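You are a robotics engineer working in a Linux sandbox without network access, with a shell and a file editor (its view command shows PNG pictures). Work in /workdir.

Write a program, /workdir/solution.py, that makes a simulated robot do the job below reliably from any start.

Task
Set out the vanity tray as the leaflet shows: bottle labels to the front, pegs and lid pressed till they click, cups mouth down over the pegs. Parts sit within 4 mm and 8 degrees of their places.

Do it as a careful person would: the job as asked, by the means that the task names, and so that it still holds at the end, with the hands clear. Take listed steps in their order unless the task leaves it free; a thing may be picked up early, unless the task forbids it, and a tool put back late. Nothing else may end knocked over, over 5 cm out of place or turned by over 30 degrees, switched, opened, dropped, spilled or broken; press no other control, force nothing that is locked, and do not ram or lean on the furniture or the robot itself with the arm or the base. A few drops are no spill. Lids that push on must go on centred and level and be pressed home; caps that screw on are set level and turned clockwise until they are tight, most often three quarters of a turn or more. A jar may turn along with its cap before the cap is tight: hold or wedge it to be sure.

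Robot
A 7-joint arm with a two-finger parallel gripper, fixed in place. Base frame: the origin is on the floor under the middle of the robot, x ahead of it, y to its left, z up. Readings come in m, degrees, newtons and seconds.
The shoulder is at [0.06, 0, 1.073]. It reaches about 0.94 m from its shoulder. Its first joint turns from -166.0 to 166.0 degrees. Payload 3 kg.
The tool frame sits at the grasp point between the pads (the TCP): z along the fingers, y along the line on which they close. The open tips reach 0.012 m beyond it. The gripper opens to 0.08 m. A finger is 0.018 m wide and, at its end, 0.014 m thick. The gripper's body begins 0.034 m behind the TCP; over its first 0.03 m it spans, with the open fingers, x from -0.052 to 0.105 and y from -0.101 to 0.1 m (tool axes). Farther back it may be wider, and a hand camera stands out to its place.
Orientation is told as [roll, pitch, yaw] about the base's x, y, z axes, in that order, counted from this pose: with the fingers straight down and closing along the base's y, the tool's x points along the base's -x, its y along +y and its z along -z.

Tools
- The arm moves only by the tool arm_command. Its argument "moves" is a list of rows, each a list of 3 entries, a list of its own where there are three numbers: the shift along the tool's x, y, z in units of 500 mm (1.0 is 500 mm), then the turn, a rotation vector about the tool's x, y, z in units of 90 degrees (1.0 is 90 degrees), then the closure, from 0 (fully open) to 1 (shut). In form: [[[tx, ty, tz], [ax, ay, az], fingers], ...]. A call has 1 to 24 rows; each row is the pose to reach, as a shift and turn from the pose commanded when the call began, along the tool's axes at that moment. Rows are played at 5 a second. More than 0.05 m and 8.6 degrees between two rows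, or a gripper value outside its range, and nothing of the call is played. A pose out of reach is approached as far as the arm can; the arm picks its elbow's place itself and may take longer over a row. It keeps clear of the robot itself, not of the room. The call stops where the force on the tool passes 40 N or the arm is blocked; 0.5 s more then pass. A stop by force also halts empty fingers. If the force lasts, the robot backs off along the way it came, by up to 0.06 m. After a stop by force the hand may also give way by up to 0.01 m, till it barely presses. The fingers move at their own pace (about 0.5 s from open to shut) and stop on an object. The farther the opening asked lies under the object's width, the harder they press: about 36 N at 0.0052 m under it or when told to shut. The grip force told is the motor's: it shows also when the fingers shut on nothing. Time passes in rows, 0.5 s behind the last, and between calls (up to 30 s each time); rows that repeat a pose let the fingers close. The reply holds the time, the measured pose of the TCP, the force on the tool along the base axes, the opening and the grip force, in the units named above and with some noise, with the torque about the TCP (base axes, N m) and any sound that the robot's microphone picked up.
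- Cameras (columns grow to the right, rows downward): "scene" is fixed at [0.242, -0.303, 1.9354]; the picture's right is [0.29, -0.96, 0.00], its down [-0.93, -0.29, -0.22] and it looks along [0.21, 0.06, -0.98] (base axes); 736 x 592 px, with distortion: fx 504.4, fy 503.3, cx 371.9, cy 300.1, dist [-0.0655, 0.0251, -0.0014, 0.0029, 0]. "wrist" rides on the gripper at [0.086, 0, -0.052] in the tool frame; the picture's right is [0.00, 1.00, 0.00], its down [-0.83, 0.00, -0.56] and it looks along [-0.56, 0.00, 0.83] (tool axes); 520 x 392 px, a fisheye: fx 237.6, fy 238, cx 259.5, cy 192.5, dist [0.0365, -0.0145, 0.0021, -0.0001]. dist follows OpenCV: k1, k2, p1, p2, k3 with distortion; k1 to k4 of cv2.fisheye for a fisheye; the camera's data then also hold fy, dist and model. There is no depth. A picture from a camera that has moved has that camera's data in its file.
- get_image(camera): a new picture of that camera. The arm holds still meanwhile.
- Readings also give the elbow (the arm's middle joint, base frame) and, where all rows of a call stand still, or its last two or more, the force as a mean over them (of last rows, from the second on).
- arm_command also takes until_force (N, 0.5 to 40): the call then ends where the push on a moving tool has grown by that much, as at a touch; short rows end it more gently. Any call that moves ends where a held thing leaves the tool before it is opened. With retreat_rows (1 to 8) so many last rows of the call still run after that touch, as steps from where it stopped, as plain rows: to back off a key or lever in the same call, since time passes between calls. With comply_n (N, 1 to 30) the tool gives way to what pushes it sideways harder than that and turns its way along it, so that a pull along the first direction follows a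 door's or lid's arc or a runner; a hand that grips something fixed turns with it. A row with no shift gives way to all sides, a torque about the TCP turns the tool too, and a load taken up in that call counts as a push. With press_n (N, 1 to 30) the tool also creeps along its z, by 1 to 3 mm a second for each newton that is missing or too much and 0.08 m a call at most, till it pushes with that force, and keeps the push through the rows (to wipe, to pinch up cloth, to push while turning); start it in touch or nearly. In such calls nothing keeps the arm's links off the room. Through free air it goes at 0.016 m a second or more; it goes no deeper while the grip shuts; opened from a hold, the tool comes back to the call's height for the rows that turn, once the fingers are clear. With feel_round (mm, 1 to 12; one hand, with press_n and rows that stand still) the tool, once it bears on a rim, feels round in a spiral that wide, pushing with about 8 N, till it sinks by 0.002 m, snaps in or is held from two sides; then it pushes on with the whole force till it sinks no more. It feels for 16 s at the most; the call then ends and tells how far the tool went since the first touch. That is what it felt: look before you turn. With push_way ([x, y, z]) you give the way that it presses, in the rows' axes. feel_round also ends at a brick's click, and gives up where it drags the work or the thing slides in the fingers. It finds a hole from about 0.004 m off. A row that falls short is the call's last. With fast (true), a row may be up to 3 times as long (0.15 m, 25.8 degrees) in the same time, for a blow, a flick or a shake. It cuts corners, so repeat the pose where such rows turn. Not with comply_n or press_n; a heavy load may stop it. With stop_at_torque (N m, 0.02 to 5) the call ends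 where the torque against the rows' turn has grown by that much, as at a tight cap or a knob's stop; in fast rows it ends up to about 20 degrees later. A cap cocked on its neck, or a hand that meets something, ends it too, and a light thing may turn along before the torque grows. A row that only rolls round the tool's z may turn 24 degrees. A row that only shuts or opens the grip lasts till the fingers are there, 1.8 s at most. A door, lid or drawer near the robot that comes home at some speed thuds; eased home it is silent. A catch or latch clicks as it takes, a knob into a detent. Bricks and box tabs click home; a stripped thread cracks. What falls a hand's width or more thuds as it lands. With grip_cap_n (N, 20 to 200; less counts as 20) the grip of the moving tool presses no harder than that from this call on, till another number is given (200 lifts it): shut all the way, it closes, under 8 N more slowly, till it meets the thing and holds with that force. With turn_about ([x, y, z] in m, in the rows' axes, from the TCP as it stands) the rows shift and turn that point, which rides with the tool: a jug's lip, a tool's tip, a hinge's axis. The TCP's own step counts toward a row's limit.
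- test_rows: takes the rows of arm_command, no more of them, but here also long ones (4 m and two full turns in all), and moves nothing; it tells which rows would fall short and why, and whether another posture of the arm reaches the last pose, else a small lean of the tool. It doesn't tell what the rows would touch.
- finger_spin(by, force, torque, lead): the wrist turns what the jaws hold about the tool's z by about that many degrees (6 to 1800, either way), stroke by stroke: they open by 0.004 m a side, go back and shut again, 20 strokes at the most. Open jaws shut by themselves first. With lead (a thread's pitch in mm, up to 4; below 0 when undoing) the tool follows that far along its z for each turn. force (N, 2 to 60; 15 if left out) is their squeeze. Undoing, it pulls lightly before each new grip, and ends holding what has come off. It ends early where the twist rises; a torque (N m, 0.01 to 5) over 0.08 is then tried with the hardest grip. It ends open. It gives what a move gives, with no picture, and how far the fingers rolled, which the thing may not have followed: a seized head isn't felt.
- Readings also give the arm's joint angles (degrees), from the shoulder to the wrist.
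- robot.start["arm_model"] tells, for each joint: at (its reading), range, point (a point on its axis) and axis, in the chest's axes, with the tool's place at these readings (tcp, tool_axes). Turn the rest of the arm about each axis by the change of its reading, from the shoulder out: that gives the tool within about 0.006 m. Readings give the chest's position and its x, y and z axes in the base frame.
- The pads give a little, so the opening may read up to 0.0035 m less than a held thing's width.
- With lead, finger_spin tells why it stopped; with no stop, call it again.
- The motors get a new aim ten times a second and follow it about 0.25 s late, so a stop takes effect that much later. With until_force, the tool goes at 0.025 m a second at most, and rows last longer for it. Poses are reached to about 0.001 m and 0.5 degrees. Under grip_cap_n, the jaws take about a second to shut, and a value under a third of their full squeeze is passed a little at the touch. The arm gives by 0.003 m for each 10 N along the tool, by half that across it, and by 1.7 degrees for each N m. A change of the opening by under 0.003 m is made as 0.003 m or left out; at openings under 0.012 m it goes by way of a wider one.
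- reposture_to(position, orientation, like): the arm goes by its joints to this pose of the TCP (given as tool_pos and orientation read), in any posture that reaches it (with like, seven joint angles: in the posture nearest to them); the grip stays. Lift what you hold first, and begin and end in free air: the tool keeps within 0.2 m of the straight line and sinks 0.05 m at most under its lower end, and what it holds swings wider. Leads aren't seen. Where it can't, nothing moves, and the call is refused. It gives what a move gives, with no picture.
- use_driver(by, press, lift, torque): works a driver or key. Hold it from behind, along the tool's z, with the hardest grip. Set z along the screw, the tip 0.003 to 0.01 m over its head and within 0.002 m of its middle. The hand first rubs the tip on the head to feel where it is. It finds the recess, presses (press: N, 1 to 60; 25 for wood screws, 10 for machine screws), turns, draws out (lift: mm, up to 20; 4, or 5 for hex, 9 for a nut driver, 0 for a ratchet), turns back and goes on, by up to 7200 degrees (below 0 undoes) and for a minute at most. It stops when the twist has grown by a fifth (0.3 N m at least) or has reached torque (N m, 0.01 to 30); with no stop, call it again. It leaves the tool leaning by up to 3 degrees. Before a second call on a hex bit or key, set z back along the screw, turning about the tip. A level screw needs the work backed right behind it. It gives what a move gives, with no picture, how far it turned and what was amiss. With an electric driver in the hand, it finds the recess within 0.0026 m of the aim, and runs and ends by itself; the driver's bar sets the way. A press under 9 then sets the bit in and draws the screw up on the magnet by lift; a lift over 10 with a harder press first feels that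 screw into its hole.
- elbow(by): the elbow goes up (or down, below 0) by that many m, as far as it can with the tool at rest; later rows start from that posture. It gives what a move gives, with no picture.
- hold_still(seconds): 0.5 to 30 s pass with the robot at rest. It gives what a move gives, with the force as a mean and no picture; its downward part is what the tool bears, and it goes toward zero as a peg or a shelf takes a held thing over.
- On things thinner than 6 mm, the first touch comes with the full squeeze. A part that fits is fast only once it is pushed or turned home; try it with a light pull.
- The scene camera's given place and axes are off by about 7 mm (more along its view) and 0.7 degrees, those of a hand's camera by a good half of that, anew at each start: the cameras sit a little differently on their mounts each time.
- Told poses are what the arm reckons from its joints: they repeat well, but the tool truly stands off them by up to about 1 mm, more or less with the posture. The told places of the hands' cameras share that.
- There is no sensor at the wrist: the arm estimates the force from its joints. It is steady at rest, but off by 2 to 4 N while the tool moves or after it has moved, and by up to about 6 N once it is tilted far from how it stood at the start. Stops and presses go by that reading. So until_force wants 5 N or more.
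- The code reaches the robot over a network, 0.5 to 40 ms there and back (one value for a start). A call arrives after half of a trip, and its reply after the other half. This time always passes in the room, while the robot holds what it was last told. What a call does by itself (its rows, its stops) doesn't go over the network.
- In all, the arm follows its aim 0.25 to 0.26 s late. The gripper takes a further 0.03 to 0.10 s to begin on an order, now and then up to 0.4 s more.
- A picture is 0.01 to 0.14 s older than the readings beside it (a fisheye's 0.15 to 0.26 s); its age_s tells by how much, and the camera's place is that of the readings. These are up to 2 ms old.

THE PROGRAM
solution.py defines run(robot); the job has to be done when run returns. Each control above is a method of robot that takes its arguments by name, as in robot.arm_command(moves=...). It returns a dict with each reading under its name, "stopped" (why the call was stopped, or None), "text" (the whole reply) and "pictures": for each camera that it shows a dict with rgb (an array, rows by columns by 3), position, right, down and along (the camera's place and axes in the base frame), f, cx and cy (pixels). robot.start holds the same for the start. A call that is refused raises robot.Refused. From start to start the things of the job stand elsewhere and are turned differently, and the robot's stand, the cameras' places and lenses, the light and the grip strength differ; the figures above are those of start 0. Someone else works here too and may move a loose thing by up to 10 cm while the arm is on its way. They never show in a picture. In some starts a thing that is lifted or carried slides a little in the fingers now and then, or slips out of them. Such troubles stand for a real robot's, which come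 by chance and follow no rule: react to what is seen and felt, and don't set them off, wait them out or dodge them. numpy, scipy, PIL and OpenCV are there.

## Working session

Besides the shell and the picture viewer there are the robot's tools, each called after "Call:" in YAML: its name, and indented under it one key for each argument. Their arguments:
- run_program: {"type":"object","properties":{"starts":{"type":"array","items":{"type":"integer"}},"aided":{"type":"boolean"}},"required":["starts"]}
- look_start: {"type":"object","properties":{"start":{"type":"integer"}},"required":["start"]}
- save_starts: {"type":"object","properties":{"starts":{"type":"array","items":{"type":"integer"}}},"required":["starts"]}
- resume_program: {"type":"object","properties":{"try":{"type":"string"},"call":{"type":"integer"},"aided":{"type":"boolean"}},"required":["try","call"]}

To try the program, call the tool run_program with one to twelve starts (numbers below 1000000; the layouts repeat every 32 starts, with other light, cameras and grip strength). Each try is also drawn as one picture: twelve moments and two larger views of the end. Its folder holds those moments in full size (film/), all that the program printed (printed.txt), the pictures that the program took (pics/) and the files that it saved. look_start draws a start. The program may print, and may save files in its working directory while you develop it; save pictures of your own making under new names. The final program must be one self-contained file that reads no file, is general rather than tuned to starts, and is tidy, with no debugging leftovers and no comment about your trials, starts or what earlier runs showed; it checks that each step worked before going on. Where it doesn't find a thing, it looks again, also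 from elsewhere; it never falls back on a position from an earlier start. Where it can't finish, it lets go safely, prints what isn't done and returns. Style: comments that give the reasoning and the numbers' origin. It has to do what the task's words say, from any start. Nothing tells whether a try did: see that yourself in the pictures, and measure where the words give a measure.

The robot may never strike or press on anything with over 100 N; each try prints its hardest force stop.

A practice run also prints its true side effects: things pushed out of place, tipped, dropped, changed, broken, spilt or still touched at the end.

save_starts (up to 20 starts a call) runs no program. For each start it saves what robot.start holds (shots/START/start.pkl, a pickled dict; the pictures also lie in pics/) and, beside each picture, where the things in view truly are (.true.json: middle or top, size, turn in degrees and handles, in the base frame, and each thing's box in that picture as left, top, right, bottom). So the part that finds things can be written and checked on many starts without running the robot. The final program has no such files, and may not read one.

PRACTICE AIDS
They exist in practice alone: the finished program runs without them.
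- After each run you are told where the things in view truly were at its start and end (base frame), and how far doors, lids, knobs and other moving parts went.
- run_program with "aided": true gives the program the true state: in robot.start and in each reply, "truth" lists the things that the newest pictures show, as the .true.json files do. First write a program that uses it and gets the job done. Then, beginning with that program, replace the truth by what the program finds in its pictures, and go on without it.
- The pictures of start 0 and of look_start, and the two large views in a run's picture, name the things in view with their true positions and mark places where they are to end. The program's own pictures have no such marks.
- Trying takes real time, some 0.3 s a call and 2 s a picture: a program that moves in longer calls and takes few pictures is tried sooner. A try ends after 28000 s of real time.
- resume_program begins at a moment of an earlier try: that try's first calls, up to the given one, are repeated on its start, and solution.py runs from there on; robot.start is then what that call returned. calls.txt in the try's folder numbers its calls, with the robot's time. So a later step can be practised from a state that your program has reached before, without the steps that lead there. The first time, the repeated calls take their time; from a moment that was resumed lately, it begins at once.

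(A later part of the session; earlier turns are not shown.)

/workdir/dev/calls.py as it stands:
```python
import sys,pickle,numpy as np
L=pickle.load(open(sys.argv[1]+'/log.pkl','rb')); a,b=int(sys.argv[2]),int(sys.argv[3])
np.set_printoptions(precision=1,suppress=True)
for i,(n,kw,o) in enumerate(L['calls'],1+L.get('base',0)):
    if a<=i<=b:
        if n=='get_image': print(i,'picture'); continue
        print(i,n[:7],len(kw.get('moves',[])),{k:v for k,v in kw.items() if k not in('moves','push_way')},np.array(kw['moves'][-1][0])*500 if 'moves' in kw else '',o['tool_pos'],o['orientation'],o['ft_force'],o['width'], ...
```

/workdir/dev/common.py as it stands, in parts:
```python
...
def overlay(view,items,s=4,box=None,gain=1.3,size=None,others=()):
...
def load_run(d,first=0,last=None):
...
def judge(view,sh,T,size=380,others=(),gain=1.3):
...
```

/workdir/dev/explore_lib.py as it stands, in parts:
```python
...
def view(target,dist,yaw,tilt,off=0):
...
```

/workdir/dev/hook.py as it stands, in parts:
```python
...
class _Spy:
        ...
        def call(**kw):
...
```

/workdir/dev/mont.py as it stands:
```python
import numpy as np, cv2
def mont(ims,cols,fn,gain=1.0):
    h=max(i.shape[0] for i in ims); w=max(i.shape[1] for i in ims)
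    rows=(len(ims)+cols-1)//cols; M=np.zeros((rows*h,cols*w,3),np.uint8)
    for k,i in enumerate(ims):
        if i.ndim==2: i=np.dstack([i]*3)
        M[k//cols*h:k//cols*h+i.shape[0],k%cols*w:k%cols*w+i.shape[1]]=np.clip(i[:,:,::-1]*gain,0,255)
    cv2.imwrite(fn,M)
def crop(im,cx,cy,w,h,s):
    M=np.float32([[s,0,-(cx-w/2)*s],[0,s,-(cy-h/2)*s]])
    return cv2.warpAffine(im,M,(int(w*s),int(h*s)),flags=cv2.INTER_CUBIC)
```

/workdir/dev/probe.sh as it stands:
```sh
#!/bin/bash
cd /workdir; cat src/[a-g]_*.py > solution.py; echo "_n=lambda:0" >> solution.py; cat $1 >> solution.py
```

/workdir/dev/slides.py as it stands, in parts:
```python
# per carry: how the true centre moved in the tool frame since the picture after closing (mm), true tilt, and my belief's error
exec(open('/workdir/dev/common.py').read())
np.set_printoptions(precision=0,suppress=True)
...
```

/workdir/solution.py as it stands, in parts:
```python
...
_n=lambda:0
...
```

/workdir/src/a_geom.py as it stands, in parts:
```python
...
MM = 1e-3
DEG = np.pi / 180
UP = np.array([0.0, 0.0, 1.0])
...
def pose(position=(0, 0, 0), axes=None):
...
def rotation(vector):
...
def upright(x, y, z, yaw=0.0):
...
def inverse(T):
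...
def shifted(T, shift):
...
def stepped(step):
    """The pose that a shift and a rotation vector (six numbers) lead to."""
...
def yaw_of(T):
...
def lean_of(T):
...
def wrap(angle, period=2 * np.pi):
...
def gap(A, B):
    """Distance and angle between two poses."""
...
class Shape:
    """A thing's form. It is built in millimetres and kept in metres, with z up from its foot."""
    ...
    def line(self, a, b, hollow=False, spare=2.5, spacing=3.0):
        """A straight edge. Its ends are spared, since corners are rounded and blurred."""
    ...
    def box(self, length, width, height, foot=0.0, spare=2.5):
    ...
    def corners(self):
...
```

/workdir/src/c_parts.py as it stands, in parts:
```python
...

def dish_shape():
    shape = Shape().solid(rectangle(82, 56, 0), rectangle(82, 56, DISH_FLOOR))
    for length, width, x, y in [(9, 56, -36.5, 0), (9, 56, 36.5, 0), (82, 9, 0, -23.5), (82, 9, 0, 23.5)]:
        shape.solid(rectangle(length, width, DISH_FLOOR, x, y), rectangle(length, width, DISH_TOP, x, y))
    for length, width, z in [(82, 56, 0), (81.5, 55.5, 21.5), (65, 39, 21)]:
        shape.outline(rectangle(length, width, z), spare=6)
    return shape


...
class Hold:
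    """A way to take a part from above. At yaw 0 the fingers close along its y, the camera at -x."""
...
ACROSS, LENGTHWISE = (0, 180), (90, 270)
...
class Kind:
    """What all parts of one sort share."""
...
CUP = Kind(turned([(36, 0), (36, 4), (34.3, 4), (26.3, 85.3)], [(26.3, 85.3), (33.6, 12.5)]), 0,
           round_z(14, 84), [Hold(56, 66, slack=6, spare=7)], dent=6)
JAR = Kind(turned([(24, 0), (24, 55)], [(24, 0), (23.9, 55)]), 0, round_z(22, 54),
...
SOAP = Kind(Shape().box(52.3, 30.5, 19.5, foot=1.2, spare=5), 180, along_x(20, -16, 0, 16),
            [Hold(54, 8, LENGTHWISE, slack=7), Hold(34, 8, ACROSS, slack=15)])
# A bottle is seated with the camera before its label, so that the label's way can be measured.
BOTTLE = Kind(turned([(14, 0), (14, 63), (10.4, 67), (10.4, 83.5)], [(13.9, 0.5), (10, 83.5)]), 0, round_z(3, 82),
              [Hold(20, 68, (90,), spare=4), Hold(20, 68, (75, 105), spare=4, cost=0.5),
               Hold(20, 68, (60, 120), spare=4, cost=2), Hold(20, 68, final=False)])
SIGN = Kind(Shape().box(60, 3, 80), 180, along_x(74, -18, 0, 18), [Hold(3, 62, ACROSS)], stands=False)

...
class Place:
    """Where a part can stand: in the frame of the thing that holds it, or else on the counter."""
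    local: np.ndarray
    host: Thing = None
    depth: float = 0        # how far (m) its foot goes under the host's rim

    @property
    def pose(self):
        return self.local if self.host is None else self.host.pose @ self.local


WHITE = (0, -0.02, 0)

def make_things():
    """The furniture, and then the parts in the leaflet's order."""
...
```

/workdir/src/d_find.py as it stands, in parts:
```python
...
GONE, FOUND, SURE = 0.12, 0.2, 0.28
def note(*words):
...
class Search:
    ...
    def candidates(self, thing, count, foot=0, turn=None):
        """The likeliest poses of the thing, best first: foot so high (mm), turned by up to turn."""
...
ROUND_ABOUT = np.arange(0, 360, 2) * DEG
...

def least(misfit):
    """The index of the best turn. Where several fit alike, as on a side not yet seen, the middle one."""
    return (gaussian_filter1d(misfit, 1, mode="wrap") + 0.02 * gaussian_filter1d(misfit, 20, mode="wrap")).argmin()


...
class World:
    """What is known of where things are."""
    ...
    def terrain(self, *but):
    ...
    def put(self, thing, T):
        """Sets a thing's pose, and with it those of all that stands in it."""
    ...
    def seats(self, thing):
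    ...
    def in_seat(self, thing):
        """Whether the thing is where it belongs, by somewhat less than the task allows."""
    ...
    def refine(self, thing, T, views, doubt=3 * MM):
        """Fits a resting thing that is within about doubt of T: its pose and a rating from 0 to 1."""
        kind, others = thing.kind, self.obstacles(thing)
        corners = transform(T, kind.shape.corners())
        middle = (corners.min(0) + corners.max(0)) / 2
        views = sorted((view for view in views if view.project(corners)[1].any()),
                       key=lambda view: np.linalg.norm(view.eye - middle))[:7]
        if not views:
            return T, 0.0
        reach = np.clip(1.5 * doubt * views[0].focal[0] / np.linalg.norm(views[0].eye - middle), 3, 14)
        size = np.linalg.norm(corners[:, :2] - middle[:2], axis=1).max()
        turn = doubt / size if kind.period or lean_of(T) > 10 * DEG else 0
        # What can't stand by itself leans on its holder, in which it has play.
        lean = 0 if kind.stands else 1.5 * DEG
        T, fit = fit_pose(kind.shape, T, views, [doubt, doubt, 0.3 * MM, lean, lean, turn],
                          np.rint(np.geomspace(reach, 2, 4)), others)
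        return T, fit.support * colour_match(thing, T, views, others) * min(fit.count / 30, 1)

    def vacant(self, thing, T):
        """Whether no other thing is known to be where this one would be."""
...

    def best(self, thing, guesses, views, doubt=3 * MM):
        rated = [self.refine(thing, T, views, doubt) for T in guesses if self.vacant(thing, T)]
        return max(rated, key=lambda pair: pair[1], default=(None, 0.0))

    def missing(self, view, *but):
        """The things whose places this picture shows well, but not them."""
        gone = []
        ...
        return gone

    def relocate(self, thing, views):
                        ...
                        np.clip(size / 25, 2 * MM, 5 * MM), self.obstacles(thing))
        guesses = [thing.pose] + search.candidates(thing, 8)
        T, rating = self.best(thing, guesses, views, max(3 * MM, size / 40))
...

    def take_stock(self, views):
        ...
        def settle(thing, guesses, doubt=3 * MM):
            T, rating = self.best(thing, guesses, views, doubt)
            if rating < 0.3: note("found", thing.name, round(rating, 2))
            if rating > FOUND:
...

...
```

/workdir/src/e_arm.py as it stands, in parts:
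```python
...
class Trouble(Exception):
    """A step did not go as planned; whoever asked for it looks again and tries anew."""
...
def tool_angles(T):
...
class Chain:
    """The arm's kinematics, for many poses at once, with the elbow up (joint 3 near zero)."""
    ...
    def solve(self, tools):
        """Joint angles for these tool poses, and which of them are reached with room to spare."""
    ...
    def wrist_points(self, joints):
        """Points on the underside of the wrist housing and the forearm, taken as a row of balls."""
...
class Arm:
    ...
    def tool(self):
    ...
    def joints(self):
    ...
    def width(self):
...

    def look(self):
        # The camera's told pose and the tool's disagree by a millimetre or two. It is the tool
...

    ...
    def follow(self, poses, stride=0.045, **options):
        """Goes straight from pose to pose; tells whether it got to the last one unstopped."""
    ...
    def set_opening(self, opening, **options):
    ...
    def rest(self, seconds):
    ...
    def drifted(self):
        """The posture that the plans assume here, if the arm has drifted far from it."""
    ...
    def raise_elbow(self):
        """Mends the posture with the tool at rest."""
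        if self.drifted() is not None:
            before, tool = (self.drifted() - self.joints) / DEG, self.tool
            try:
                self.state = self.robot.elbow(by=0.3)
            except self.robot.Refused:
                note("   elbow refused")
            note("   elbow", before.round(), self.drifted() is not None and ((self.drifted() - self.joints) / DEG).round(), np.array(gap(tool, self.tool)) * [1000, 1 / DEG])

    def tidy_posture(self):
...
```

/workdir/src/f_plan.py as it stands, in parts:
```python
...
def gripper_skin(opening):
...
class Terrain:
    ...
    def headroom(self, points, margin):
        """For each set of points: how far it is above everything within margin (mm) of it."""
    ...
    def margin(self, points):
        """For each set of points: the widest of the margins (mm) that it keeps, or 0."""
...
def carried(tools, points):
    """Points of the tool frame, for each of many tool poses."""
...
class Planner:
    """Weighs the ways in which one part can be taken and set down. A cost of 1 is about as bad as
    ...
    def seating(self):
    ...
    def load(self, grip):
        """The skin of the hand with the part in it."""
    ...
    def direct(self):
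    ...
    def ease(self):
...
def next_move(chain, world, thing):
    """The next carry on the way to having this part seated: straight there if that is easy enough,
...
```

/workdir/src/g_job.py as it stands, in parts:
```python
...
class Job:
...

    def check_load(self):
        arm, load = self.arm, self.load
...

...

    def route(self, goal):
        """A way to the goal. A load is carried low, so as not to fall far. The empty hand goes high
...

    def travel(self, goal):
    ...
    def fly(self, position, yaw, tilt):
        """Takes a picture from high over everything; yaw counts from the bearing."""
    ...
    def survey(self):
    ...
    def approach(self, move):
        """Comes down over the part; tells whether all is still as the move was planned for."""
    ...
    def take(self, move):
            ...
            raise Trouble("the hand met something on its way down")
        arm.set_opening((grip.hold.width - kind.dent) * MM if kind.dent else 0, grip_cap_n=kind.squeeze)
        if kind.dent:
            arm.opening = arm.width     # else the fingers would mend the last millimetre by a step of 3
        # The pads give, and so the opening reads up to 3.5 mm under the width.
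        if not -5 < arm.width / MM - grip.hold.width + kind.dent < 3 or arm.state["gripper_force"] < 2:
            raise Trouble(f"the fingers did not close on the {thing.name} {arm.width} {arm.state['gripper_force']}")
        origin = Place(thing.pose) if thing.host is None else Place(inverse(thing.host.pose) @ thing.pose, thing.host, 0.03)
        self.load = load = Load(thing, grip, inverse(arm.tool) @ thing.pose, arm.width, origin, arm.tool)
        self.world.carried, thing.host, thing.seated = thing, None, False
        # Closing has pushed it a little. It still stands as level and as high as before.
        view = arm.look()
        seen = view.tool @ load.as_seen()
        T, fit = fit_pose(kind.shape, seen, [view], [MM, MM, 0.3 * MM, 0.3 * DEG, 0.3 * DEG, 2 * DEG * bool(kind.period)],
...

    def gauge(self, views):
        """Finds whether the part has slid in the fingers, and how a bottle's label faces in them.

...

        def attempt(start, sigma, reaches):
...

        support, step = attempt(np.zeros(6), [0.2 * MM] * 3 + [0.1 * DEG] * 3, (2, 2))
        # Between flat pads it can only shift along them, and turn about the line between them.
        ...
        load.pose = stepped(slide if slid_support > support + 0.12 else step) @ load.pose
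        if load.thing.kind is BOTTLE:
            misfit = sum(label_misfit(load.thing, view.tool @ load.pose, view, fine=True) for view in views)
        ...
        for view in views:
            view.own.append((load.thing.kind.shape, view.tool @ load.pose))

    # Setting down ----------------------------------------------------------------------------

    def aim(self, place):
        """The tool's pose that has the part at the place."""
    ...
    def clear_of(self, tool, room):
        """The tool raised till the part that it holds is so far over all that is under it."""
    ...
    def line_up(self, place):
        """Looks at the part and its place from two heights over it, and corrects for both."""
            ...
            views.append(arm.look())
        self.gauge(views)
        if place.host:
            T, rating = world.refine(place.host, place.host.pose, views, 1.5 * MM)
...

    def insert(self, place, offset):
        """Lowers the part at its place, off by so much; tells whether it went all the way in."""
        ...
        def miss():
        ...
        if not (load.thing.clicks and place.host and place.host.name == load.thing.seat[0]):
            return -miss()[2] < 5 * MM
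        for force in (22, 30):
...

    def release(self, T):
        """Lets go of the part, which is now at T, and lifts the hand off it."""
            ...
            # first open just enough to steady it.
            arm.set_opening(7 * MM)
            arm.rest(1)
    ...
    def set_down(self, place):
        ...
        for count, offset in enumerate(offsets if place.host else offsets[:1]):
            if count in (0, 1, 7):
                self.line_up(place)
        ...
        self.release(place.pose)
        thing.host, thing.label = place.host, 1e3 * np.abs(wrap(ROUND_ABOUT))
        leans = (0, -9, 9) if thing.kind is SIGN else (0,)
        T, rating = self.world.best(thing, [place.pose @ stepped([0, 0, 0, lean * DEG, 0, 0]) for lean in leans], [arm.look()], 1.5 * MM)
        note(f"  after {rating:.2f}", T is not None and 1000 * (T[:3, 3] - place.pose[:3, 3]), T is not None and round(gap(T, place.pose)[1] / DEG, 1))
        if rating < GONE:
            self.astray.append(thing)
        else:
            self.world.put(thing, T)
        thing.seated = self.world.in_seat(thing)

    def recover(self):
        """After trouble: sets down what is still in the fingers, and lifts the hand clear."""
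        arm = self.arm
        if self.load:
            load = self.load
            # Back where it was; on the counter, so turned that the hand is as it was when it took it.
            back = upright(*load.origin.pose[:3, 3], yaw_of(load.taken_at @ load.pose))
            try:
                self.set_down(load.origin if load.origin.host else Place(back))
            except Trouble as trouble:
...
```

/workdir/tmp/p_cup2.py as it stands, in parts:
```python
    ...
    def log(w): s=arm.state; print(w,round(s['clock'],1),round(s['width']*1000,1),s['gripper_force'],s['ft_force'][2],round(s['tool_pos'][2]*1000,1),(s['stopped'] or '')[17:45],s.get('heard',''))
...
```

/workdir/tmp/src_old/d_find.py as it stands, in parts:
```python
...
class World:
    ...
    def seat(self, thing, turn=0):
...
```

Call:
run_program:
  starts: [1]
  aided: true

```text
start 1: the program ran to its end; ended at 156 s after 95 calls; force stops 0; side effects: none; picture: runs/015_start1/film.png
truly, at the start (base frame, m): hand wash dispenser middle [0.344, 0.558, 0.835], turned -9.0 degrees; amenity caddy middle [0.27, 0.489, 0.771], turned -42.0 degrees; shower cap carton middle [0.132, 0.676, 0.79], turned 161.0 degrees; cotton bud carton middle [0.104, 0.593, 0.79], turned -55.0 degrees; teal dental kit middle [0.312, 0.711, 0.84], turned 47.0 degrees; comb carton middle [0.285, 0.682, 0.82], turned 47.0 degrees; orange dental kit middle [0.262, 0.657, 0.84], turned 47.0 degrees; welcome sign middle [0.153, 0.536, 0.785], turned 47.0 degrees; rinse cup middle [0.743, 0.099, 0.782], turned -3.0 degrees; rinse cup middle [0.797, 0.195, 0.782], turned -46.0 degrees; shampoo miniature middle [0.563, 0.097, 0.781], turned 45.0 degrees; conditioner miniature middle [0.412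, 0.278, 0.781], turned -165.0 degrees; shower gel miniature middle [0.535, 0.187, 0.781], turned -167.0 degrees; body lotion miniature middle [0.313, 0.263, 0.781], turned -136.0 degrees; china soap dish middle [0.327, 0.368, 0.751], turned -27.0 degrees; lavender soap middle [0.511, 0.672, 0.75], turned -41.0 degrees
truly, at the end (base frame, m): hand wash dispenser middle [0.344, 0.558, 0.835], turned -9.0 degrees; amenity caddy middle [0.27, 0.489, 0.771], turned -42.0 degrees; shower cap carton middle [0.132, 0.676, 0.79], turned 161.0 degrees; cotton bud carton middle [0.104, 0.593, 0.79], turned -55.0 degrees; teal dental kit middle [0.312, 0.711, 0.84], turned 47.0 degrees; comb carton middle [0.285, 0.682, 0.82], turned 47.0 degrees; orange dental kit middle [0.262, 0.657, 0.84], turned 47.0 degrees; welcome sign middle [0.153, 0.536, 0.785], turned 47.0 degrees; rinse cup middle [0.742, 0.1, 0.782], turned -1.0 degrees; rinse cup middle [0.797, 0.194, 0.782], turned -45.0 degrees; shampoo miniature middle [0.563, 0.097, 0.781], turned 45.0 degrees; conditioner miniature middle [0.412, 0.278, 0.781], turned -165.0 degrees; shower gel miniature middle [0.535, 0.187, 0.781], turned -167.0 degrees; body lotion miniature middle [0.313, 0.263, 0.781], turned -136.0 degrees; china soap dish middle [0.327, 0.368, 0.751], turned -27.0 degrees; lavender soap middle [0.511, 0.672, 0.75], turned -41.0 degrees
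[0.07, 0.07, 0.085]
[0.07, 0.07, 0.085]
ask 54.5 5.6 54.0 0.1 0.6 831.8  
wedge 8.0 54.7 1.9 -0.2 805.6  the force on the tool chang 
   rest 10.1 54.6 1.5 -0.1 806.4  
lift 11.0 54.6 1.7 0.1 832.4  
     cup z [[0.742, 0.1, 0.81]]
shake 14.6 54.6 1.7 0.5 831.7  
shake 18.1 54.6 1.9 1.2 831.6  
shake 21.6 54.6 1.7 -0.5 832.0  
     cup z [[0.742, 0.1, 0.809]]
down 26.2 54.7 1.9 2.0 803.7  
ask 55.5 31.1 55.7 0.1 -0.5 832.1  
wedge 33.4 56.1 2.8 4.3 802.8  
   rest 35.5 55.9 1.3 2.0 802.4  
lift 36.4 55.9 1.4 0.8 831.6  
     cup z [[0.742, 0.1, 0.812]]
shake 40.0 55.9 1.5 0.4 831.7  
shake 43.5 55.7 1.6 0.3 832.1  
shake 47.0 55.9 1.4 -0.5 832.1  
     cup z [[0.742, 0.1, 0.812]]
down 51.8 55.7 1.3 1.7 802.1  
ask 54 56.5 53.8 0.0 0.7 832.3  
wedge 59.0 55.0 3.7 4.8 801.5  
   rest 61.0 54.5 2.6 3.2 800.5  
lift 62.0 54.5 2.3 0.4 829.5  
     cup z [[0.742, 0.1, 0.812]]
shake 65.6 54.5 1.7 0.9 829.8  
shake 69.1 54.5 2.7 1.3 830.0  
shake 72.6 54.5 1.8 -0.7 830.1  
     cup z [[0.743, 0.099, 0.812]]
down 77.4 54.5 1.7 2.1 800.5  
ask 53 at 66 87.6 53.3 2.3 0.0 818.9  
   rest 89.7 53.2 1.9 0.0 818.9  
lift 90.6 53.2 2.1 -0.2 847.8  
     cup z [[0.797, 0.195, 0.811]]
shake 94.2 53.2 1.8 -1.1 846.8  
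shake 97.7 53.2 1.9 -0.7 849.0  
shake 101.2 53.2 1.8 0.8 847.7  
     cup z [[0.796, 0.195, 0.811]]
down 105.8 53.2 1.7 1.9 818.6  
ask 53 at 60 111.5 54.9 1.8 2.0 812.0  
   rest 113.5 54.9 1.7 2.2 812.0  
lift 114.5 54.9 1.6 0.7 842.1  
     cup z [[0.797, 0.195, 0.813]]
shake 118.0 54.9 1.9 0.2 841.9  
shake 121.6 54.9 1.3 0.4 842.3  
shake 125.1 54.9 2.3 1.3 841.6  
     cup z [[0.797, 0.196, 0.812]]
down 129.7 54.9 2.1 1.3 811.8  
ask 55 at 50 135.8 55.7 2.0 1.0 803.3  
   rest 137.8 55.7 2.0 1.0 803.3  
lift 138.7 55.7 2.7 0.9 831.5  
     cup z [[0.795, 0.193, 0.811]]
shake 142.3 55.7 2.2 0.8 831.4  
shake 145.8 55.7 2.7 0.6 832.2  
shake 149.4 55.7 2.6 0.8 831.9  
     cup z [[0.796, 0.194, 0.811]]
down 154.0 55.7 2.4 1.1 802.4
```

```bash
cd /workdir && python3 dev/show.py runs/013_start0 sign,tray 631 -653; python3 dev/calls.py runs/013_start0 646 654 | cut -c1-200
```

```text
646 arm_com 4 {} [ 3.5 -1.1  8.2] [0.5005, -0.3931, 0.8471] [0.5, -15.4, 89.3] [-0.4, -1.4, -0.7] 0.0023 35.7  
647 arm_com 2 {} [ 0.7 -0.7  0.8] [0.5015, -0.394, 0.846] [0.5, -15.4, 89.2] [-0.6, -1.2, 0.1] 0.0023 35.9  
648 arm_com 2 {} [-0.4  0.3 -0. ] [0.5015, -0.394, 0.8459] [0.5, -15.4, 89.2] [-0.8, -1.2, 0.1] 0.0023 36.8  
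649 arm_com 5 {'until_force': 6} [ 3.8  0.2 15.3] [0.5004, -0.3934, 0.8327] [0.5, -15.4, 89.2] [-1.4, -0.2, -1.4] 0.0023 35.7 stopped in row 5: the force on the tool changed by as much a 
650 arm_com 2 {'until_force': 6} [ 0.8 -0.8  2.4] [0.5011, -0.3931, 0.8324] [0.6, -15.3, 89.2] [-1.5, 0.2, 3.1] 0.0023 36.3  
651 arm_com 2 {} [0. 0. 0.] [0.501, -0.3931, 0.8325] [0.5, -15.4, 89.2] [-0.6, -1.0, -1.7] 0.0067 0.0  
652 hold_st 0 {'seconds': 1}  [0.501, -0.3931, 0.8326] [0.5, -15.4, 89.2] [-0.7, -0.9, -1.7] 0.0067 0.0  
653 arm_com 2 {} [0. 0. 0.] [0.501, -0.3931, 0.8326] [0.5, -15.4, 89.2] [-0.7, -0.9, -1.7] 0.0148 0.1  
654 arm_com 4 {} [ -8.    0.3 -28.9] [0.5012, -0.3935, 0.86] [0.5, -15.4, 89.2] [0.0, -1.0, -0.9] 0.0148 0.0  Traceback (most recent call last):
  File "/workdir/dev/show.py", line 9, in <module>
    T=v.tool@nxt['held'] if v.meta['holding']==n else v.meta['poses'][n]
      ~~~~~~^~~~~~~~~~~~
ValueError: matmul: Input operand 1 does not have enough dimensions (has 0, gufunc core with signature (n?,k),(k,m?)->(n?,m?) requires 1)
```

View /workdir/tmp/o.png

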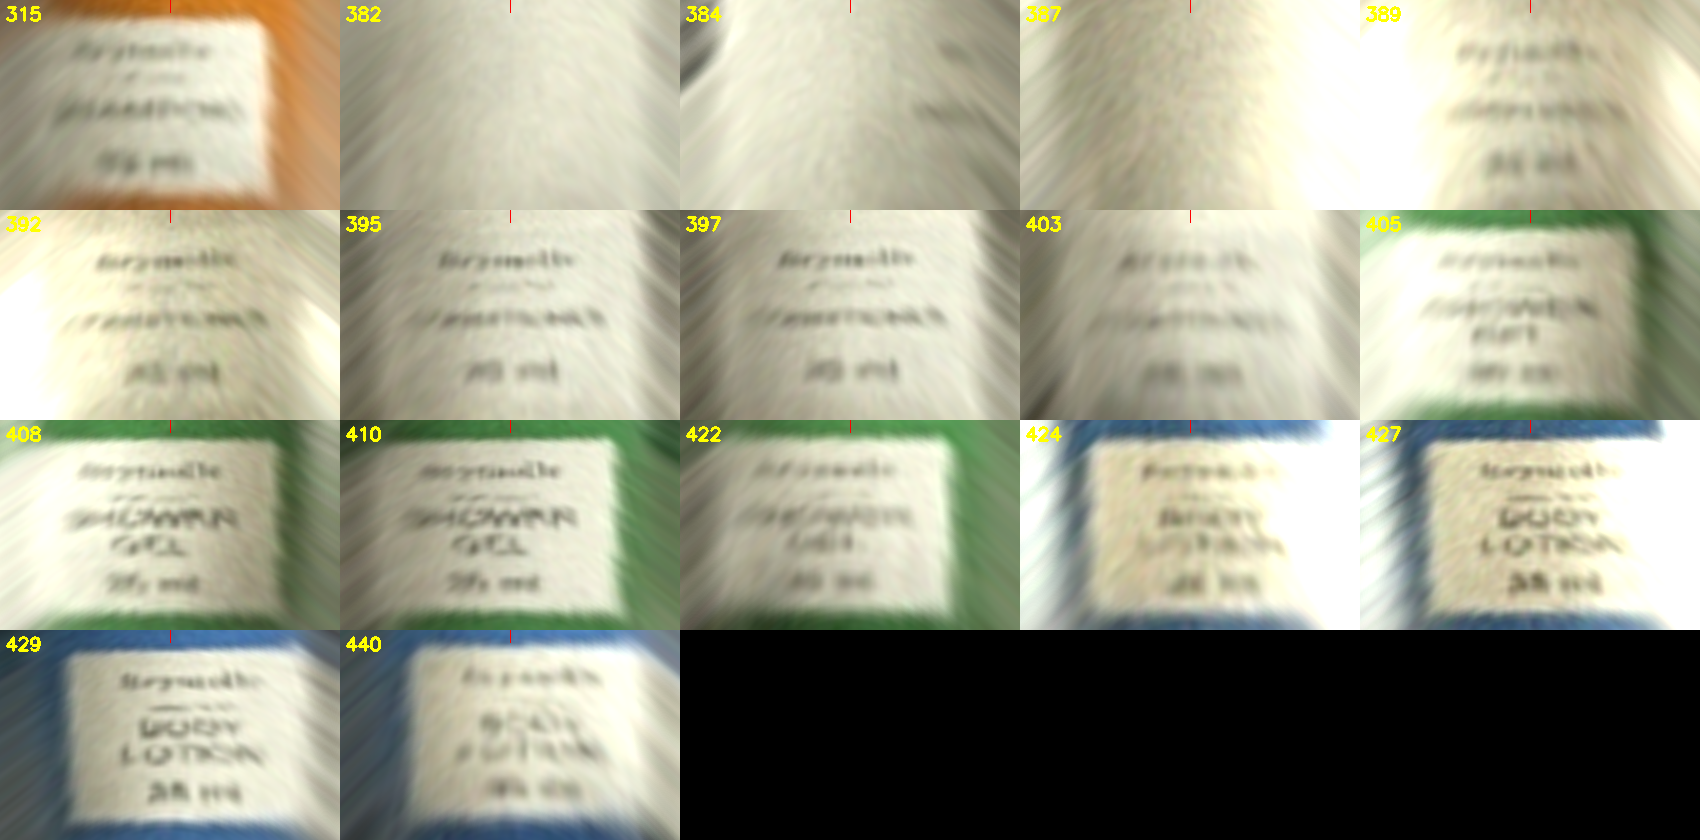

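```bash
cd /workdir && cat > dev/show.py <<'E'
# dev/show.py RUN THINGS call... : the pictures with the believed poses drawn in (as believed at the next picture); Z=zoom
exec(open('/workdir/dev/common.py').read())
L,V=load_run(sys.argv[1]); W=make_things(); ims=[]
names=sys.argv[2].split(','); calls=list(map(int,sys.argv[3:])); Z=os.environ.get('Z')
for i,v in enumerate(V):
    if v.meta['call'] in calls or (len(calls)==2 and calls[1]<0 and calls[0]<=v.meta['call']<=-calls[1]):
        nxt=V[min(i+1,len(V)-1)].meta; items=[]
        for n in names:
            T=v.tool@(nxt['held'] if nxt['holding']==n else v.meta['held']) if v.meta['holding']==n else v.meta['poses'][n]
            if T is not None: items.append((W[n].kind.shape,T))
        if Z: im=judge(v,*items[0],size=400)
        else: im=overlay(v,items,s=1.1,box=(260,196,440,392))
        cv2.putText(im,str(v.meta['call']),(5,20),0,0.7,(255,255,0),2); ims.append(im)
mont(ims,int(os.environ.get('C',3)),'tmp/o.png')
E
Z=1 python3 dev/show.py runs/013_start0 sign 631 -660
```

```text
(no output)
```

View /workdir/tmp/o.png

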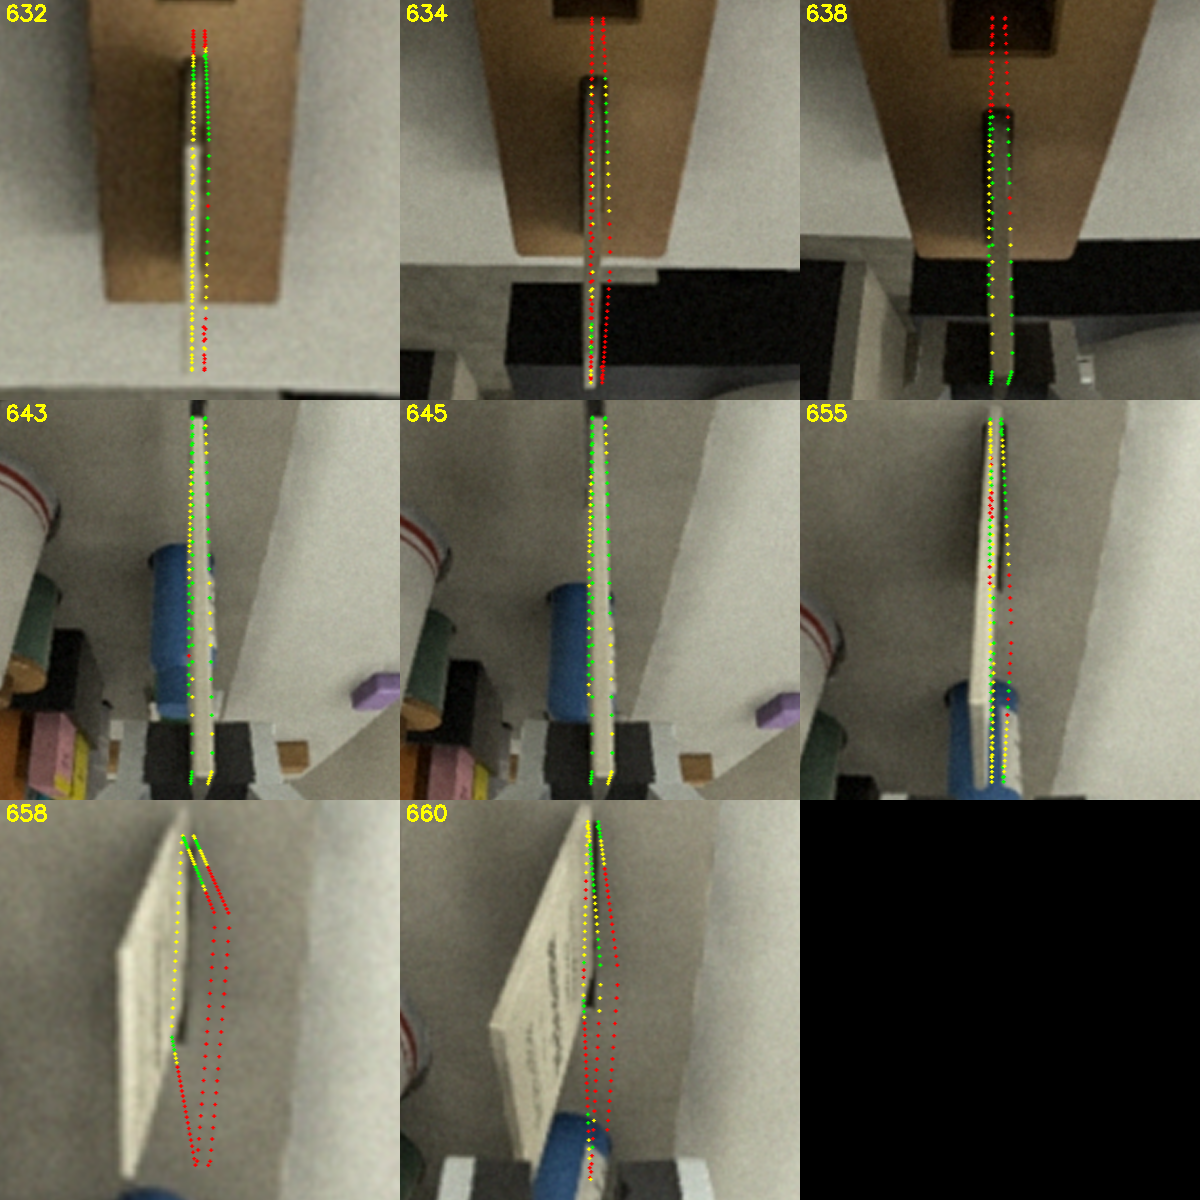

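```bash
cd /workdir && cat > dev/state.py <<'E'
def world_at(run,name):
    S=pickle.load(open(run+'/log.pkl','rb'))['states'][name]; W=World(); W.counter=S['counter']; W.extent=Delaunay(S['extent'])
    for k,(p,h,s,l) in S['things'].items():
        t=W.things[k]; t.pose,t.host,t.seated,t.label=p,h and W.things[h],s,l
    return W,Chain(S['start'])
def explain(ch,W,th,top=8):
    P=Planner(ch,W,th)
    print('take',np.sort(P.taking)[:4].round(1),'seat',np.sort(P.seating.min(1))[:4].round(1))
    rows=[]
    for g in P.grips:
        for s in P.seats[:4]:
            T=(s@g.tool)[None]; m=P.terrain.margin(carried(T,gripper_skin(g.opening)))[0]; j,ok=ch.solve(T)
            w=P.terrain.headroom(ch.wrist_points(j),8)[0]
            if m: rows.append((g.cost,g.hold.width,(tool_angles(T[0])[:2]/DEG).round().tolist(),'off %.0f'%(g.tool[0,3]*1000+g.tool[1,3]*1000),'margin',m,'ok',ok[0],'wrist %.0f'%(w*1000),(j[0]/DEG).round().tolist()))
    for r in sorted(rows,key=lambda r:r[0])[:top]: print(*r)
    return P
E
cat > tmp/a.py <<'E'
exec(open('/workdir/dev/common.py').read()); exec(open('/workdir/dev/state.py').read())
W,ch=world_at('runs/013_start0','soap'); th=W.things['soap']
P=explain(ch,W,th,14); print(P.direct().cost, P.ease(), W.things['dish'].pose[:3,3], th.pose[:3,3])
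E
python3 tmp/a.py
```

```text
take [3.3 3.4 3.4 3.5] seat [inf inf inf inf]
inf inf [ 0.5042 -0.0842  0.7507] [ 0.3238 -0.0781  0.7396]
```

```bash
cd /workdir && cat > dev/ed.py <<'E'
def sub(f,a,b):
    f='/workdir/src/'+f; s=open(f).read(); assert s.count(a)==1,(f,s.count(a),a); open(f,'w').write(s.replace(a,b))
def between(f,a,b,new):
    f='/workdir/src/'+f; s=open(f).read(); i=s.index(a); j=s.index(b,i) if b else len(s); open(f,'w').write(s[:i]+new+s[j:])
E
python3 - <<'E'
exec(open('/workdir/dev/ed.py').read())
sub('c_parts.py','[Hold(54, 8, LENGTHWISE, slack=7), Hold(34, 8, ACROSS, slack=15)]','[Hold(54, 9.5, LENGTHWISE, slack=7), Hold(34, 9.5, ACROSS, slack=15)]')
sub('c_parts.py','[Hold(56, 66, slack=6, spare=7)], dent=6)','[Hold(59, 52, slack=5)], dent=4)')
sub('c_parts.py','''def dish_shape():''','''def sign_shape():
    shape = Shape().box(60, 3, 80)
    for x in (-30, 30):     # seen edge on, as it is in the hand, only its ends tell where it is
        for z in (0, 80):
            shape.line((x, -1.5, z), (x, 1.5, z), spare=0.9, spacing=0.7)
    return shape


def dish_shape():''')
sub('c_parts.py','SIGN = Kind(Shape().box(60, 3, 80),','SIGN = Kind(sign_shape(),')
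sub('d_find.py','''        lean = 0 if kind.stands else 1.5 * DEG''','''        lean = 0 if kind.stands and lean_of(T) < 2 * DEG else 1.5 * DEG''')
between('d_find.py','    def best(self','    def missing','''    def best(self, thing, guesses, views, doubt=3 * MM):
        rated = [self.refine(thing, T, views, doubt) for T in guesses]
        return max(rated, key=lambda pair: pair[1], default=(None, 0.0))

''')
sub('d_find.py','guesses = [thing.pose] + search.candidates(thing, 8)','guesses = [thing.pose] + [T for T in search.candidates(thing, 8) if self.vacant(thing, T)]')
sub('d_find.py','T, rating = self.best(thing, guesses, views, doubt)\n            if rating < 0.3','T, rating = self.best(thing, [T for T in guesses if self.vacant(thing, T)], views, doubt)\n            if rating < 0.3')
sub('d_find.py','''def least(misfit):''','''def caught(kind, place):
    """The poses in which a part can come to rest at its place without being properly in."""
    if kind is SIGN:        # it tips till it lies against the side of its slot
        return [place.pose @ stepped([0, 0, 0, lean * DEG, 0, 0]) for lean in (-15, -11, -7, 7, 11, 15)]
    half = kind.shape.corners()[:, :2].max(0)
    if half.min() < 15 * MM or not 0 < place.depth < 12 * MM:
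        return []           # a slim part would fall either in or over
    poses = []
    for way in np.array([(1, 0, 0), (-1, 0, 0), (0, 1, 0), (0, -1, 0)]):    # the side that is up on the rim
        reach = half @ np.abs(way[:2])
        tipped = pose(-reach * way, rotation(np.cross(way, UP) * np.arcsin(place.depth / (2 * reach))))
        poses.append(place.pose @ tipped @ pose((reach + 2.5 * MM) * way))
    return poses


def least(misfit):''')
sub('e_arm.py','''        if self.drifted() is not None:
            before, tool = (self.drifted() - self.joints) / DEG, self.tool
            try:
                self.state = self.robot.elbow(by=0.3)
            except self.robot.Refused:
                note("   elbow refused")
            note("   elbow", before.round(), self.drifted() is not None and ((self.drifted() - self.joints) / DEG).round(), np.array(gap(tool, self.tool)) * [1000, 1 / DEG])
''','''        if abs(self.joints[2]) > 15 * DEG and self.drifted() is not None:
            try:
                self.state = self.robot.elbow(by=0.3)
            except self.robot.Refused:
                pass    # it is as high as it gets
''')
between('g_job.py','    def check_load','    def route','''    def check_load(self, look=False):
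        """Raises trouble if the fingers have lost their load."""
        arm, load = self.arm, self.load
        if load is None:
            return
        if load.thing.kind.dent:    # so light a grip hardly shows in the readings
            there = not (look or arm.alarmed) or self.gauge([arm.look()]) > 0.35
        else:
            there = arm.width > 0.6 * load.width and arm.state["gripper_force"] > 5
        if not there:
            # It has fallen to the counter, or on to what stands there, somewhere under the hand.
            T = arm.tool @ load.pose
            self.world.put(load.thing, upright(*T[:2, 3], self.world.counter, yaw_of(T)))
            self.load = self.world.carried = None
            self.astray.append(load.thing)
            raise Trouble(f"the {load.thing.name} slipped out of the fingers")

    def move(self, poses, **options):
        arm = self.arm
        for _ in range(3):
            arrived = arm.follow(poses, **options)
            self.check_load()
            if arrived:
                return
            if arm.state["stopped"] and not arm.alarmed:
                break
            poses = poses[np.argmin([gap(arm.tool, T)[0] for T in poses]):]
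        raise Trouble(f"the arm did not get there ({arm.state['stopped'] or 'out of reach'})")

''')
sub('e_arm.py','''    def look(self):''','''    @property
    def alarmed(self):
        """Whether the last call ended because the fingers felt nothing between them any more."""
        return "left the tool" in (self.state["stopped"] or "")

    def look(self):''')
sub('g_job.py','''        arm.set_opening((grip.hold.width - kind.dent) * MM if kind.dent else 0, grip_cap_n=kind.squeeze)
        if kind.dent:
            arm.opening = arm.width     # else the fingers would mend the last millimetre by a step of 3
        # The pads give, and so the opening reads up to 3.5 mm under the width.
        if not -5 < arm.width / MM - grip.hold.width + kind.dent < 3 or arm.state["gripper_force"] < 2:
            raise Trouble(f"the fingers did not close on the {thing.name} {arm.width} {arm.state['gripper_force']}")
''','''        if kind.dent:
            # The fingers overshoot on a soft wall and come back; the wall takes a second to follow.
            for _ in range(2):
                arm.set_opening((grip.hold.width - kind.dent) * MM)
                arm.rest(1)
        else:
            arm.set_opening(0, grip_cap_n=kind.squeeze)
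            # The pads give, and so the opening reads up to 3.5 mm under the width.
            if not max(grip.hold.width - 5, 1) < arm.width / MM < grip.hold.width + 3:
                raise Trouble(f"the fingers did not close on the {thing.name}")
''')
between('g_job.py','        support, step = attempt(np.zeros(6)','        if load.thing.kind is BOTTLE:','''        # Between flat pads it can sink, and turn about the line between them; else they only give.
        tight, loose = np.array([[0.7, 0.3, 0.3, 0.3, 0.5, 0.3], [1.5, 0.5, 2, 2, 1.5, 1.5]]) * np.repeat([MM, DEG], 3)
        down = -views[0].tool[2, :3]
        options = [(0, *attempt(np.zeros(6), tight, (3, 2, 2)))]
        for turn in (0,) if load.thing.kind is SIGN else (0, -6, 6):
            options += [(0.14 if turn else 0.08, *attempt(np.array([*(sink * MM * down), 0, turn * DEG, 0]), loose, (5, 3, 2, 2)))
                        for sink in ((0, 8, 16) if turn else range(0, 24, 4))]
        doubt, support, step = max(options, key=lambda option: option[1] - option[0])
        top = max(options, key=lambda option: option[1])
        note(f"  gauge {options[0][1]:.2f}", 1000 * options[0][2][[0, 2]], (options[0][2][4:5] / DEG), "SLID" if doubt else "best", f"{top[1]:.2f}", 1000 * top[2][:3], top[2][3:] / DEG, _n())
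        load.pose = stepped(step) @ load.pose
''')
sub('g_job.py','''            view.own.append((load.thing.kind.shape, view.tool @ load.pose))
''','''            view.own.append((load.thing.kind.shape, view.tool @ load.pose))
        return support
''')
sub('g_job.py','''        self.gauge(views)
        if place.host:''','''        if self.gauge(views) < 0.35:
            self.check_load(look=True)
        if place.host:''')
between('g_job.py','            return -miss()[2] < 5 * MM','    def release','''            return -miss()[2] < 3 * MM
        if not arm.clicked:
            # The arm gives by some millimetres for each 10 N, so it is sent well past the seat.
            arm.follow([shifted(arm.tool, -0.024 * UP)], stride=1.1 * MM, until_force=25)
            note("  pressed", arm.clicked, 1000 * miss(), arm.state["ft_force"])
        return arm.clicked

''')
sub('g_job.py','''            if count in (0, 1, 7):''','''            if count in (0, 1, 7) or thing.clicks:  # a press beside the hole shifts it in the fingers''')
between('g_job.py','        thing.host, thing.label = place.host','    def recover','''        thing.host, thing.label = place.host, 1e3 * np.abs(wrap(ROUND_ABOUT))
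        self.confirm(thing, place)

    def confirm(self, thing, place):
        """Looks whether the part has stayed as it was set; if it seems not, from other sides too."""
        world, views = self.world, [self.arm.look()]
        for yaw in (90, -90, None):
            T, rating = world.refine(thing, place.pose, views, 1.5 * MM)
            askew, rival = world.best(thing, caught(thing.kind, place), views, 1.5 * MM)
            note(f"  after {rating:.2f} rival {rival:.2f}", 1000 * (T[:3, 3] - place.pose[:3, 3]), round(gap(T, place.pose)[1] / DEG, 1))
            if rating > max(rival, FOUND) or yaw is None:
                break
            views.append(self.fly(place.pose[:3, 3] + 0.25 * UP, yaw, -22))
        world.put(thing, T if rating >= rival else askew)
        thing.seated = max(rating, rival) > GONE and world.in_seat(thing)
        if max(rating, rival) <= GONE:
            self.astray.append(thing)

''')
sub('g_job.py','arm.set_opening(7 * MM)','arm.set_opening(5.6 * MM)')
E
cat > tmp/p_sign.py <<'E'
def run(robot):
    np.set_printoptions(precision=1,suppress=True)
    job=Job(robot); arm=job.arm; W=job.world; sign=W.things['sign']
    job.survey()
    def tilt():
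        return [(t['tilt'],(inverse(W.tray.pose)@[*t['centre'],1])[:3]*1000) for t in robot.get_image(camera='wrist')['truth'] if t['name']=='welcome sign']
    m=next_move(arm.chain,W,sign); job.approach(m); job.take(m); place=m.place
    job.travel(job.clear_of(job.aim(place),0.04)); job.line_up(place); print(job.insert(place,np.zeros(3)))
    T=arm.tool; print('held',tilt(),tool_angles(T)/DEG)
    side=T[:3,1]
    for name,dz,dy,steps in [('a',0,0,[5.6]),('b',0,0,[]),('c',1,0,[5.6]),('d',1,0,[]),('e',0,1,[5.6]),('f',0,-1,[5.6]),('g',0,0,[5.6,8.8]),('h',-1.5,0,[5.6]),('i',0,2,[5.6]),('j',0,-2,[5.6])]:
        arm.follow([shifted(T,dz*MM*UP+dy*MM*side)]); out=[name,(arm.tool[:3,3]-T[:3,3])@side*1000,arm.state['ft_force'],tilt()]
        for w in steps: arm.set_opening(w*MM); arm.rest(1); out+=[arm.width,tilt()[0][0]]
        arm.set_opening(0.05); arm.rest(1); out+=['open',tilt()]
        print(*out)
        arm.follow([T]); arm.set_opening(0,grip_cap_n=20)
E
dev/probe.sh tmp/p_sign.py
```

```text
(no output)
```

Call:
run_program:
  starts: [0]
  aided: true

```text
start 0: the program ran to its end; ended at 212 s after 155 calls; force stops 0; side effects: vt card is still touched; picture: runs/016_start0/film.png
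truly, at the start (base frame, m): hand wash dispenser middle [0.822, -0.07, 0.835], turned 38.0 degrees; amenity caddy middle [0.399, 0.023, 0.771], turned 1.0 degrees; shower cap carton middle [0.369, 0.271, 0.79], turned -90.0 degrees; cotton bud carton middle [0.351, -0.246, 0.79], turned 107.0 degrees; teal dental kit middle [0.62, 0.16, 0.84], turned 0.0 degrees; comb carton middle [0.58, 0.16, 0.82], turned 0.0 degrees; orange dental kit middle [0.546, 0.16, 0.84], turned 0.0 degrees; welcome sign middle [0.383, 0.159, 0.785], turned 0.0 degrees; rinse cup middle [0.461, -0.554, 0.782], turned 105.0 degrees; rinse cup middle [0.647, -0.588, 0.782], turned -101.0 degrees; shampoo miniature middle [0.414, -0.238, 0.781], turned -107.0 degrees; conditioner miniature middle [0.308, -0.427, 0.781], turned 100.0 degrees; shower gel miniature middle [0.427, -0.67, 0.781], turned 20.0 degrees; body lotion miniature middle [0.403, -0.399, 0.781], turned -169.0 degrees; china soap dish middle [0.56, 0.312, 0.751], turned -91.0 degrees; lavender soap middle [0.324, -0.078, 0.75], turned 82.0 degrees
truly, at the end (base frame, m): hand wash dispenser middle [0.822, -0.07, 0.835], turned 38.0 degrees; amenity caddy middle [0.399, 0.023, 0.771], turned 1.0 degrees; shower cap carton middle [0.369, 0.271, 0.79], turned -90.0 degrees; cotton bud carton middle [0.351, -0.246, 0.79], turned 107.0 degrees; teal dental kit middle [0.619, 0.146, 0.84], turned -3.0 degrees; comb carton middle [0.58, 0.149, 0.82], turned -3.0 degrees; orange dental kit middle [0.546, 0.151, 0.84], turned -3.0 degrees; welcome sign middle [0.5, -0.397, 0.795], turned -90.0 degrees; rinse cup middle [0.461, -0.554, 0.782], turned 105.0 degrees; rinse cup middle [0.647, -0.588, 0.782], turned -101.0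 degrees; shampoo miniature middle [0.414, -0.238, 0.781], turned -107.0 degrees; conditioner miniature middle [0.308, -0.427, 0.781], turned 100.0 degrees; shower gel miniature middle [0.427, -0.67, 0.781], turned 20.0 degrees; body lotion miniature middle [0.403, -0.399, 0.781], turned -169.0 degrees; china soap dish middle [0.56, 0.312, 0.751], turned -91.0 degrees; lavender soap middle [0.324, -0.078, 0.75], turned 82.0 degrees
  hover 0.48 [0.7 0.4 0. ] -0.1
  closed w2.6 f35.6 s0.95 n62 [-0.2 -0.2  0. ] [-0.  -0.   0.2]
  gauge 0.83 [-0.5 -0.1] [0.4] best 0.84 [ 0.1  0.2 -0.9] [-0.1  0.4 -0.2] 0
  host 0.95 [ 0.2 -0.1  0.2]
  lowered [-0.1 -0.6] [ -0.7  -0.4 -10. ] of 10.0 [-1.2, -1.5, 0.0] 0
False
held [(0, array([142.3, -54.6,  61. ]))] [-90.4 -23.5   0.2]
a 0.09999598213372077 [-1.3, -1.1, -0.4] [(0, array([142.3, -54.6,  61. ]))] 0.0049 10 open [(10, array([148.3, -54.6,  55. ]))]
b -0.9066623014820161 [-1.3, -1.6, -0.9] [(10, array([147.3, -54.6,  56. ]))] open [(10, array([147.3, -54.6,  56. ]))]
c -0.2884137315066971 [0.4, -0.3, -1.1] [(10, array([149.3, -54.6,  57. ]))] 0.0049 10 open [(10, array([149.3, -54.6,  55. ]))]
d -0.49677877362216166 [-0.1, -1.5, -0.8] [(10, array([148.3, -55.6,  57. ]))] open [(10, array([148.3, -55.6,  55. ]))]
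e 0.3977921188851261 [-0.4, -0.7, 0.7] [(10, array([148.3, -54.6,  55. ]))] 0.0067 10 open [(10, array([148.3, -54.6,  55. ]))]
f -1.1000298505174504 [0.6, -0.6, -0.3] [(10, array([147.3, -55.6,  56. ]))] 0.0049 10 open [(10, array([147.3, -55.6,  56. ]))]
g 0.6972628712061361 [-0.7, -0.2, 0.1] [(10, array([147.3, -53.6,  56. ]))] 0.0067 10 0.0093 10 open [(10, array([147.3, -53.6,  56. ]))]
h -0.09401179431101296 [-1.1, -3.5, 3.7] [(10, array([147.3, -54.6,  56. ]))] 0.0049 10 open [(10, array([147.3, -54.6,  56. ]))]
i 1.9992304289825469 [-0.8, -1.7, -1.1] [(10, array([148.3, -53.6,  57. ]))] 0.0067 10 open [(10, array([148.3, -54.6,  56. ]))]
j -1.5050376257611473 [0.9, 0.0, -1.8] [(10, array([147.3, -55.6,  56. ]))] 0.0067 10 open [(10, array([147.3, -56.6,  56. ]))]
```

```bash
cd /workdir && sed -n 28,52p runs/016_start0/calls.txt | cut -c1-200; ls runs/016_start0/pics | tr '\n' ' ' | cut -c1-900
```

```text
28 53.3 s reposture_to
29 53.3 s get_image
30 56.1 s arm_command
31 56.1 s get_image
32 60.1 s arm_command
33 61.9 s reposture_to
34 61.9 s get_image
35 64.5 s arm_command
36 64.5 s get_image
37 85.8 s arm_command
38 88.3 s arm_command
39 89.2 s elbow
40 89.2 s get_image
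41 91.4 s arm_command
42 91.4 s get_image
43 92.4 s arm_command
44 95.1 s arm_command
45 96.2 s arm_command
46 96.3 s get_image
47 101.7 s arm_command
48 102.4 s arm_command
49 103.3 s arm_command
50 103.3 s get_image
51 104.5 s arm_command
52 104.5 s get_image
000_scene.json 000_scene.png 000_wrist.json 000_wrist.png 006_wrist.json 006_wrist.png 010_wrist.json 010_wrist.png 012_wrist.json 012_wrist.png 015_wrist.json 015_wrist.png 017_wrist.json 017_wrist.png 020_wrist.json 020_wrist.png 022_wrist.json 022_wrist.png 025_wrist.json 025_wrist.png 027_wrist.json 027_wrist.png 031_wrist.json 031_wrist.png 036_wrist.json 036_wrist.png 039_wrist.json 039_wrist.png 043_wrist.json 043_wrist.png 045_wrist.json 045_wrist.png 050_wrist.json 050_wrist.png 053_wrist.json 053_wrist.png 057_wrist.json 057_wrist.png 062_wrist.json 062_wrist.png 064_wrist.json 064_wrist.png 071_wrist.json 071_wrist.png 073_wrist.json 073_wrist.png 076_wrist.json 076_wrist.png 080_wrist.json 080_wrist.png 085_wrist.json 085_wrist.png 088_wrist.json 088_wrist.png 093_wrist.json 093_wrist.png 096_wrist.json 096_wrist.png 099_wrist.json 099_wrist.png 104_wrist.json 104_wrist.png 1
```

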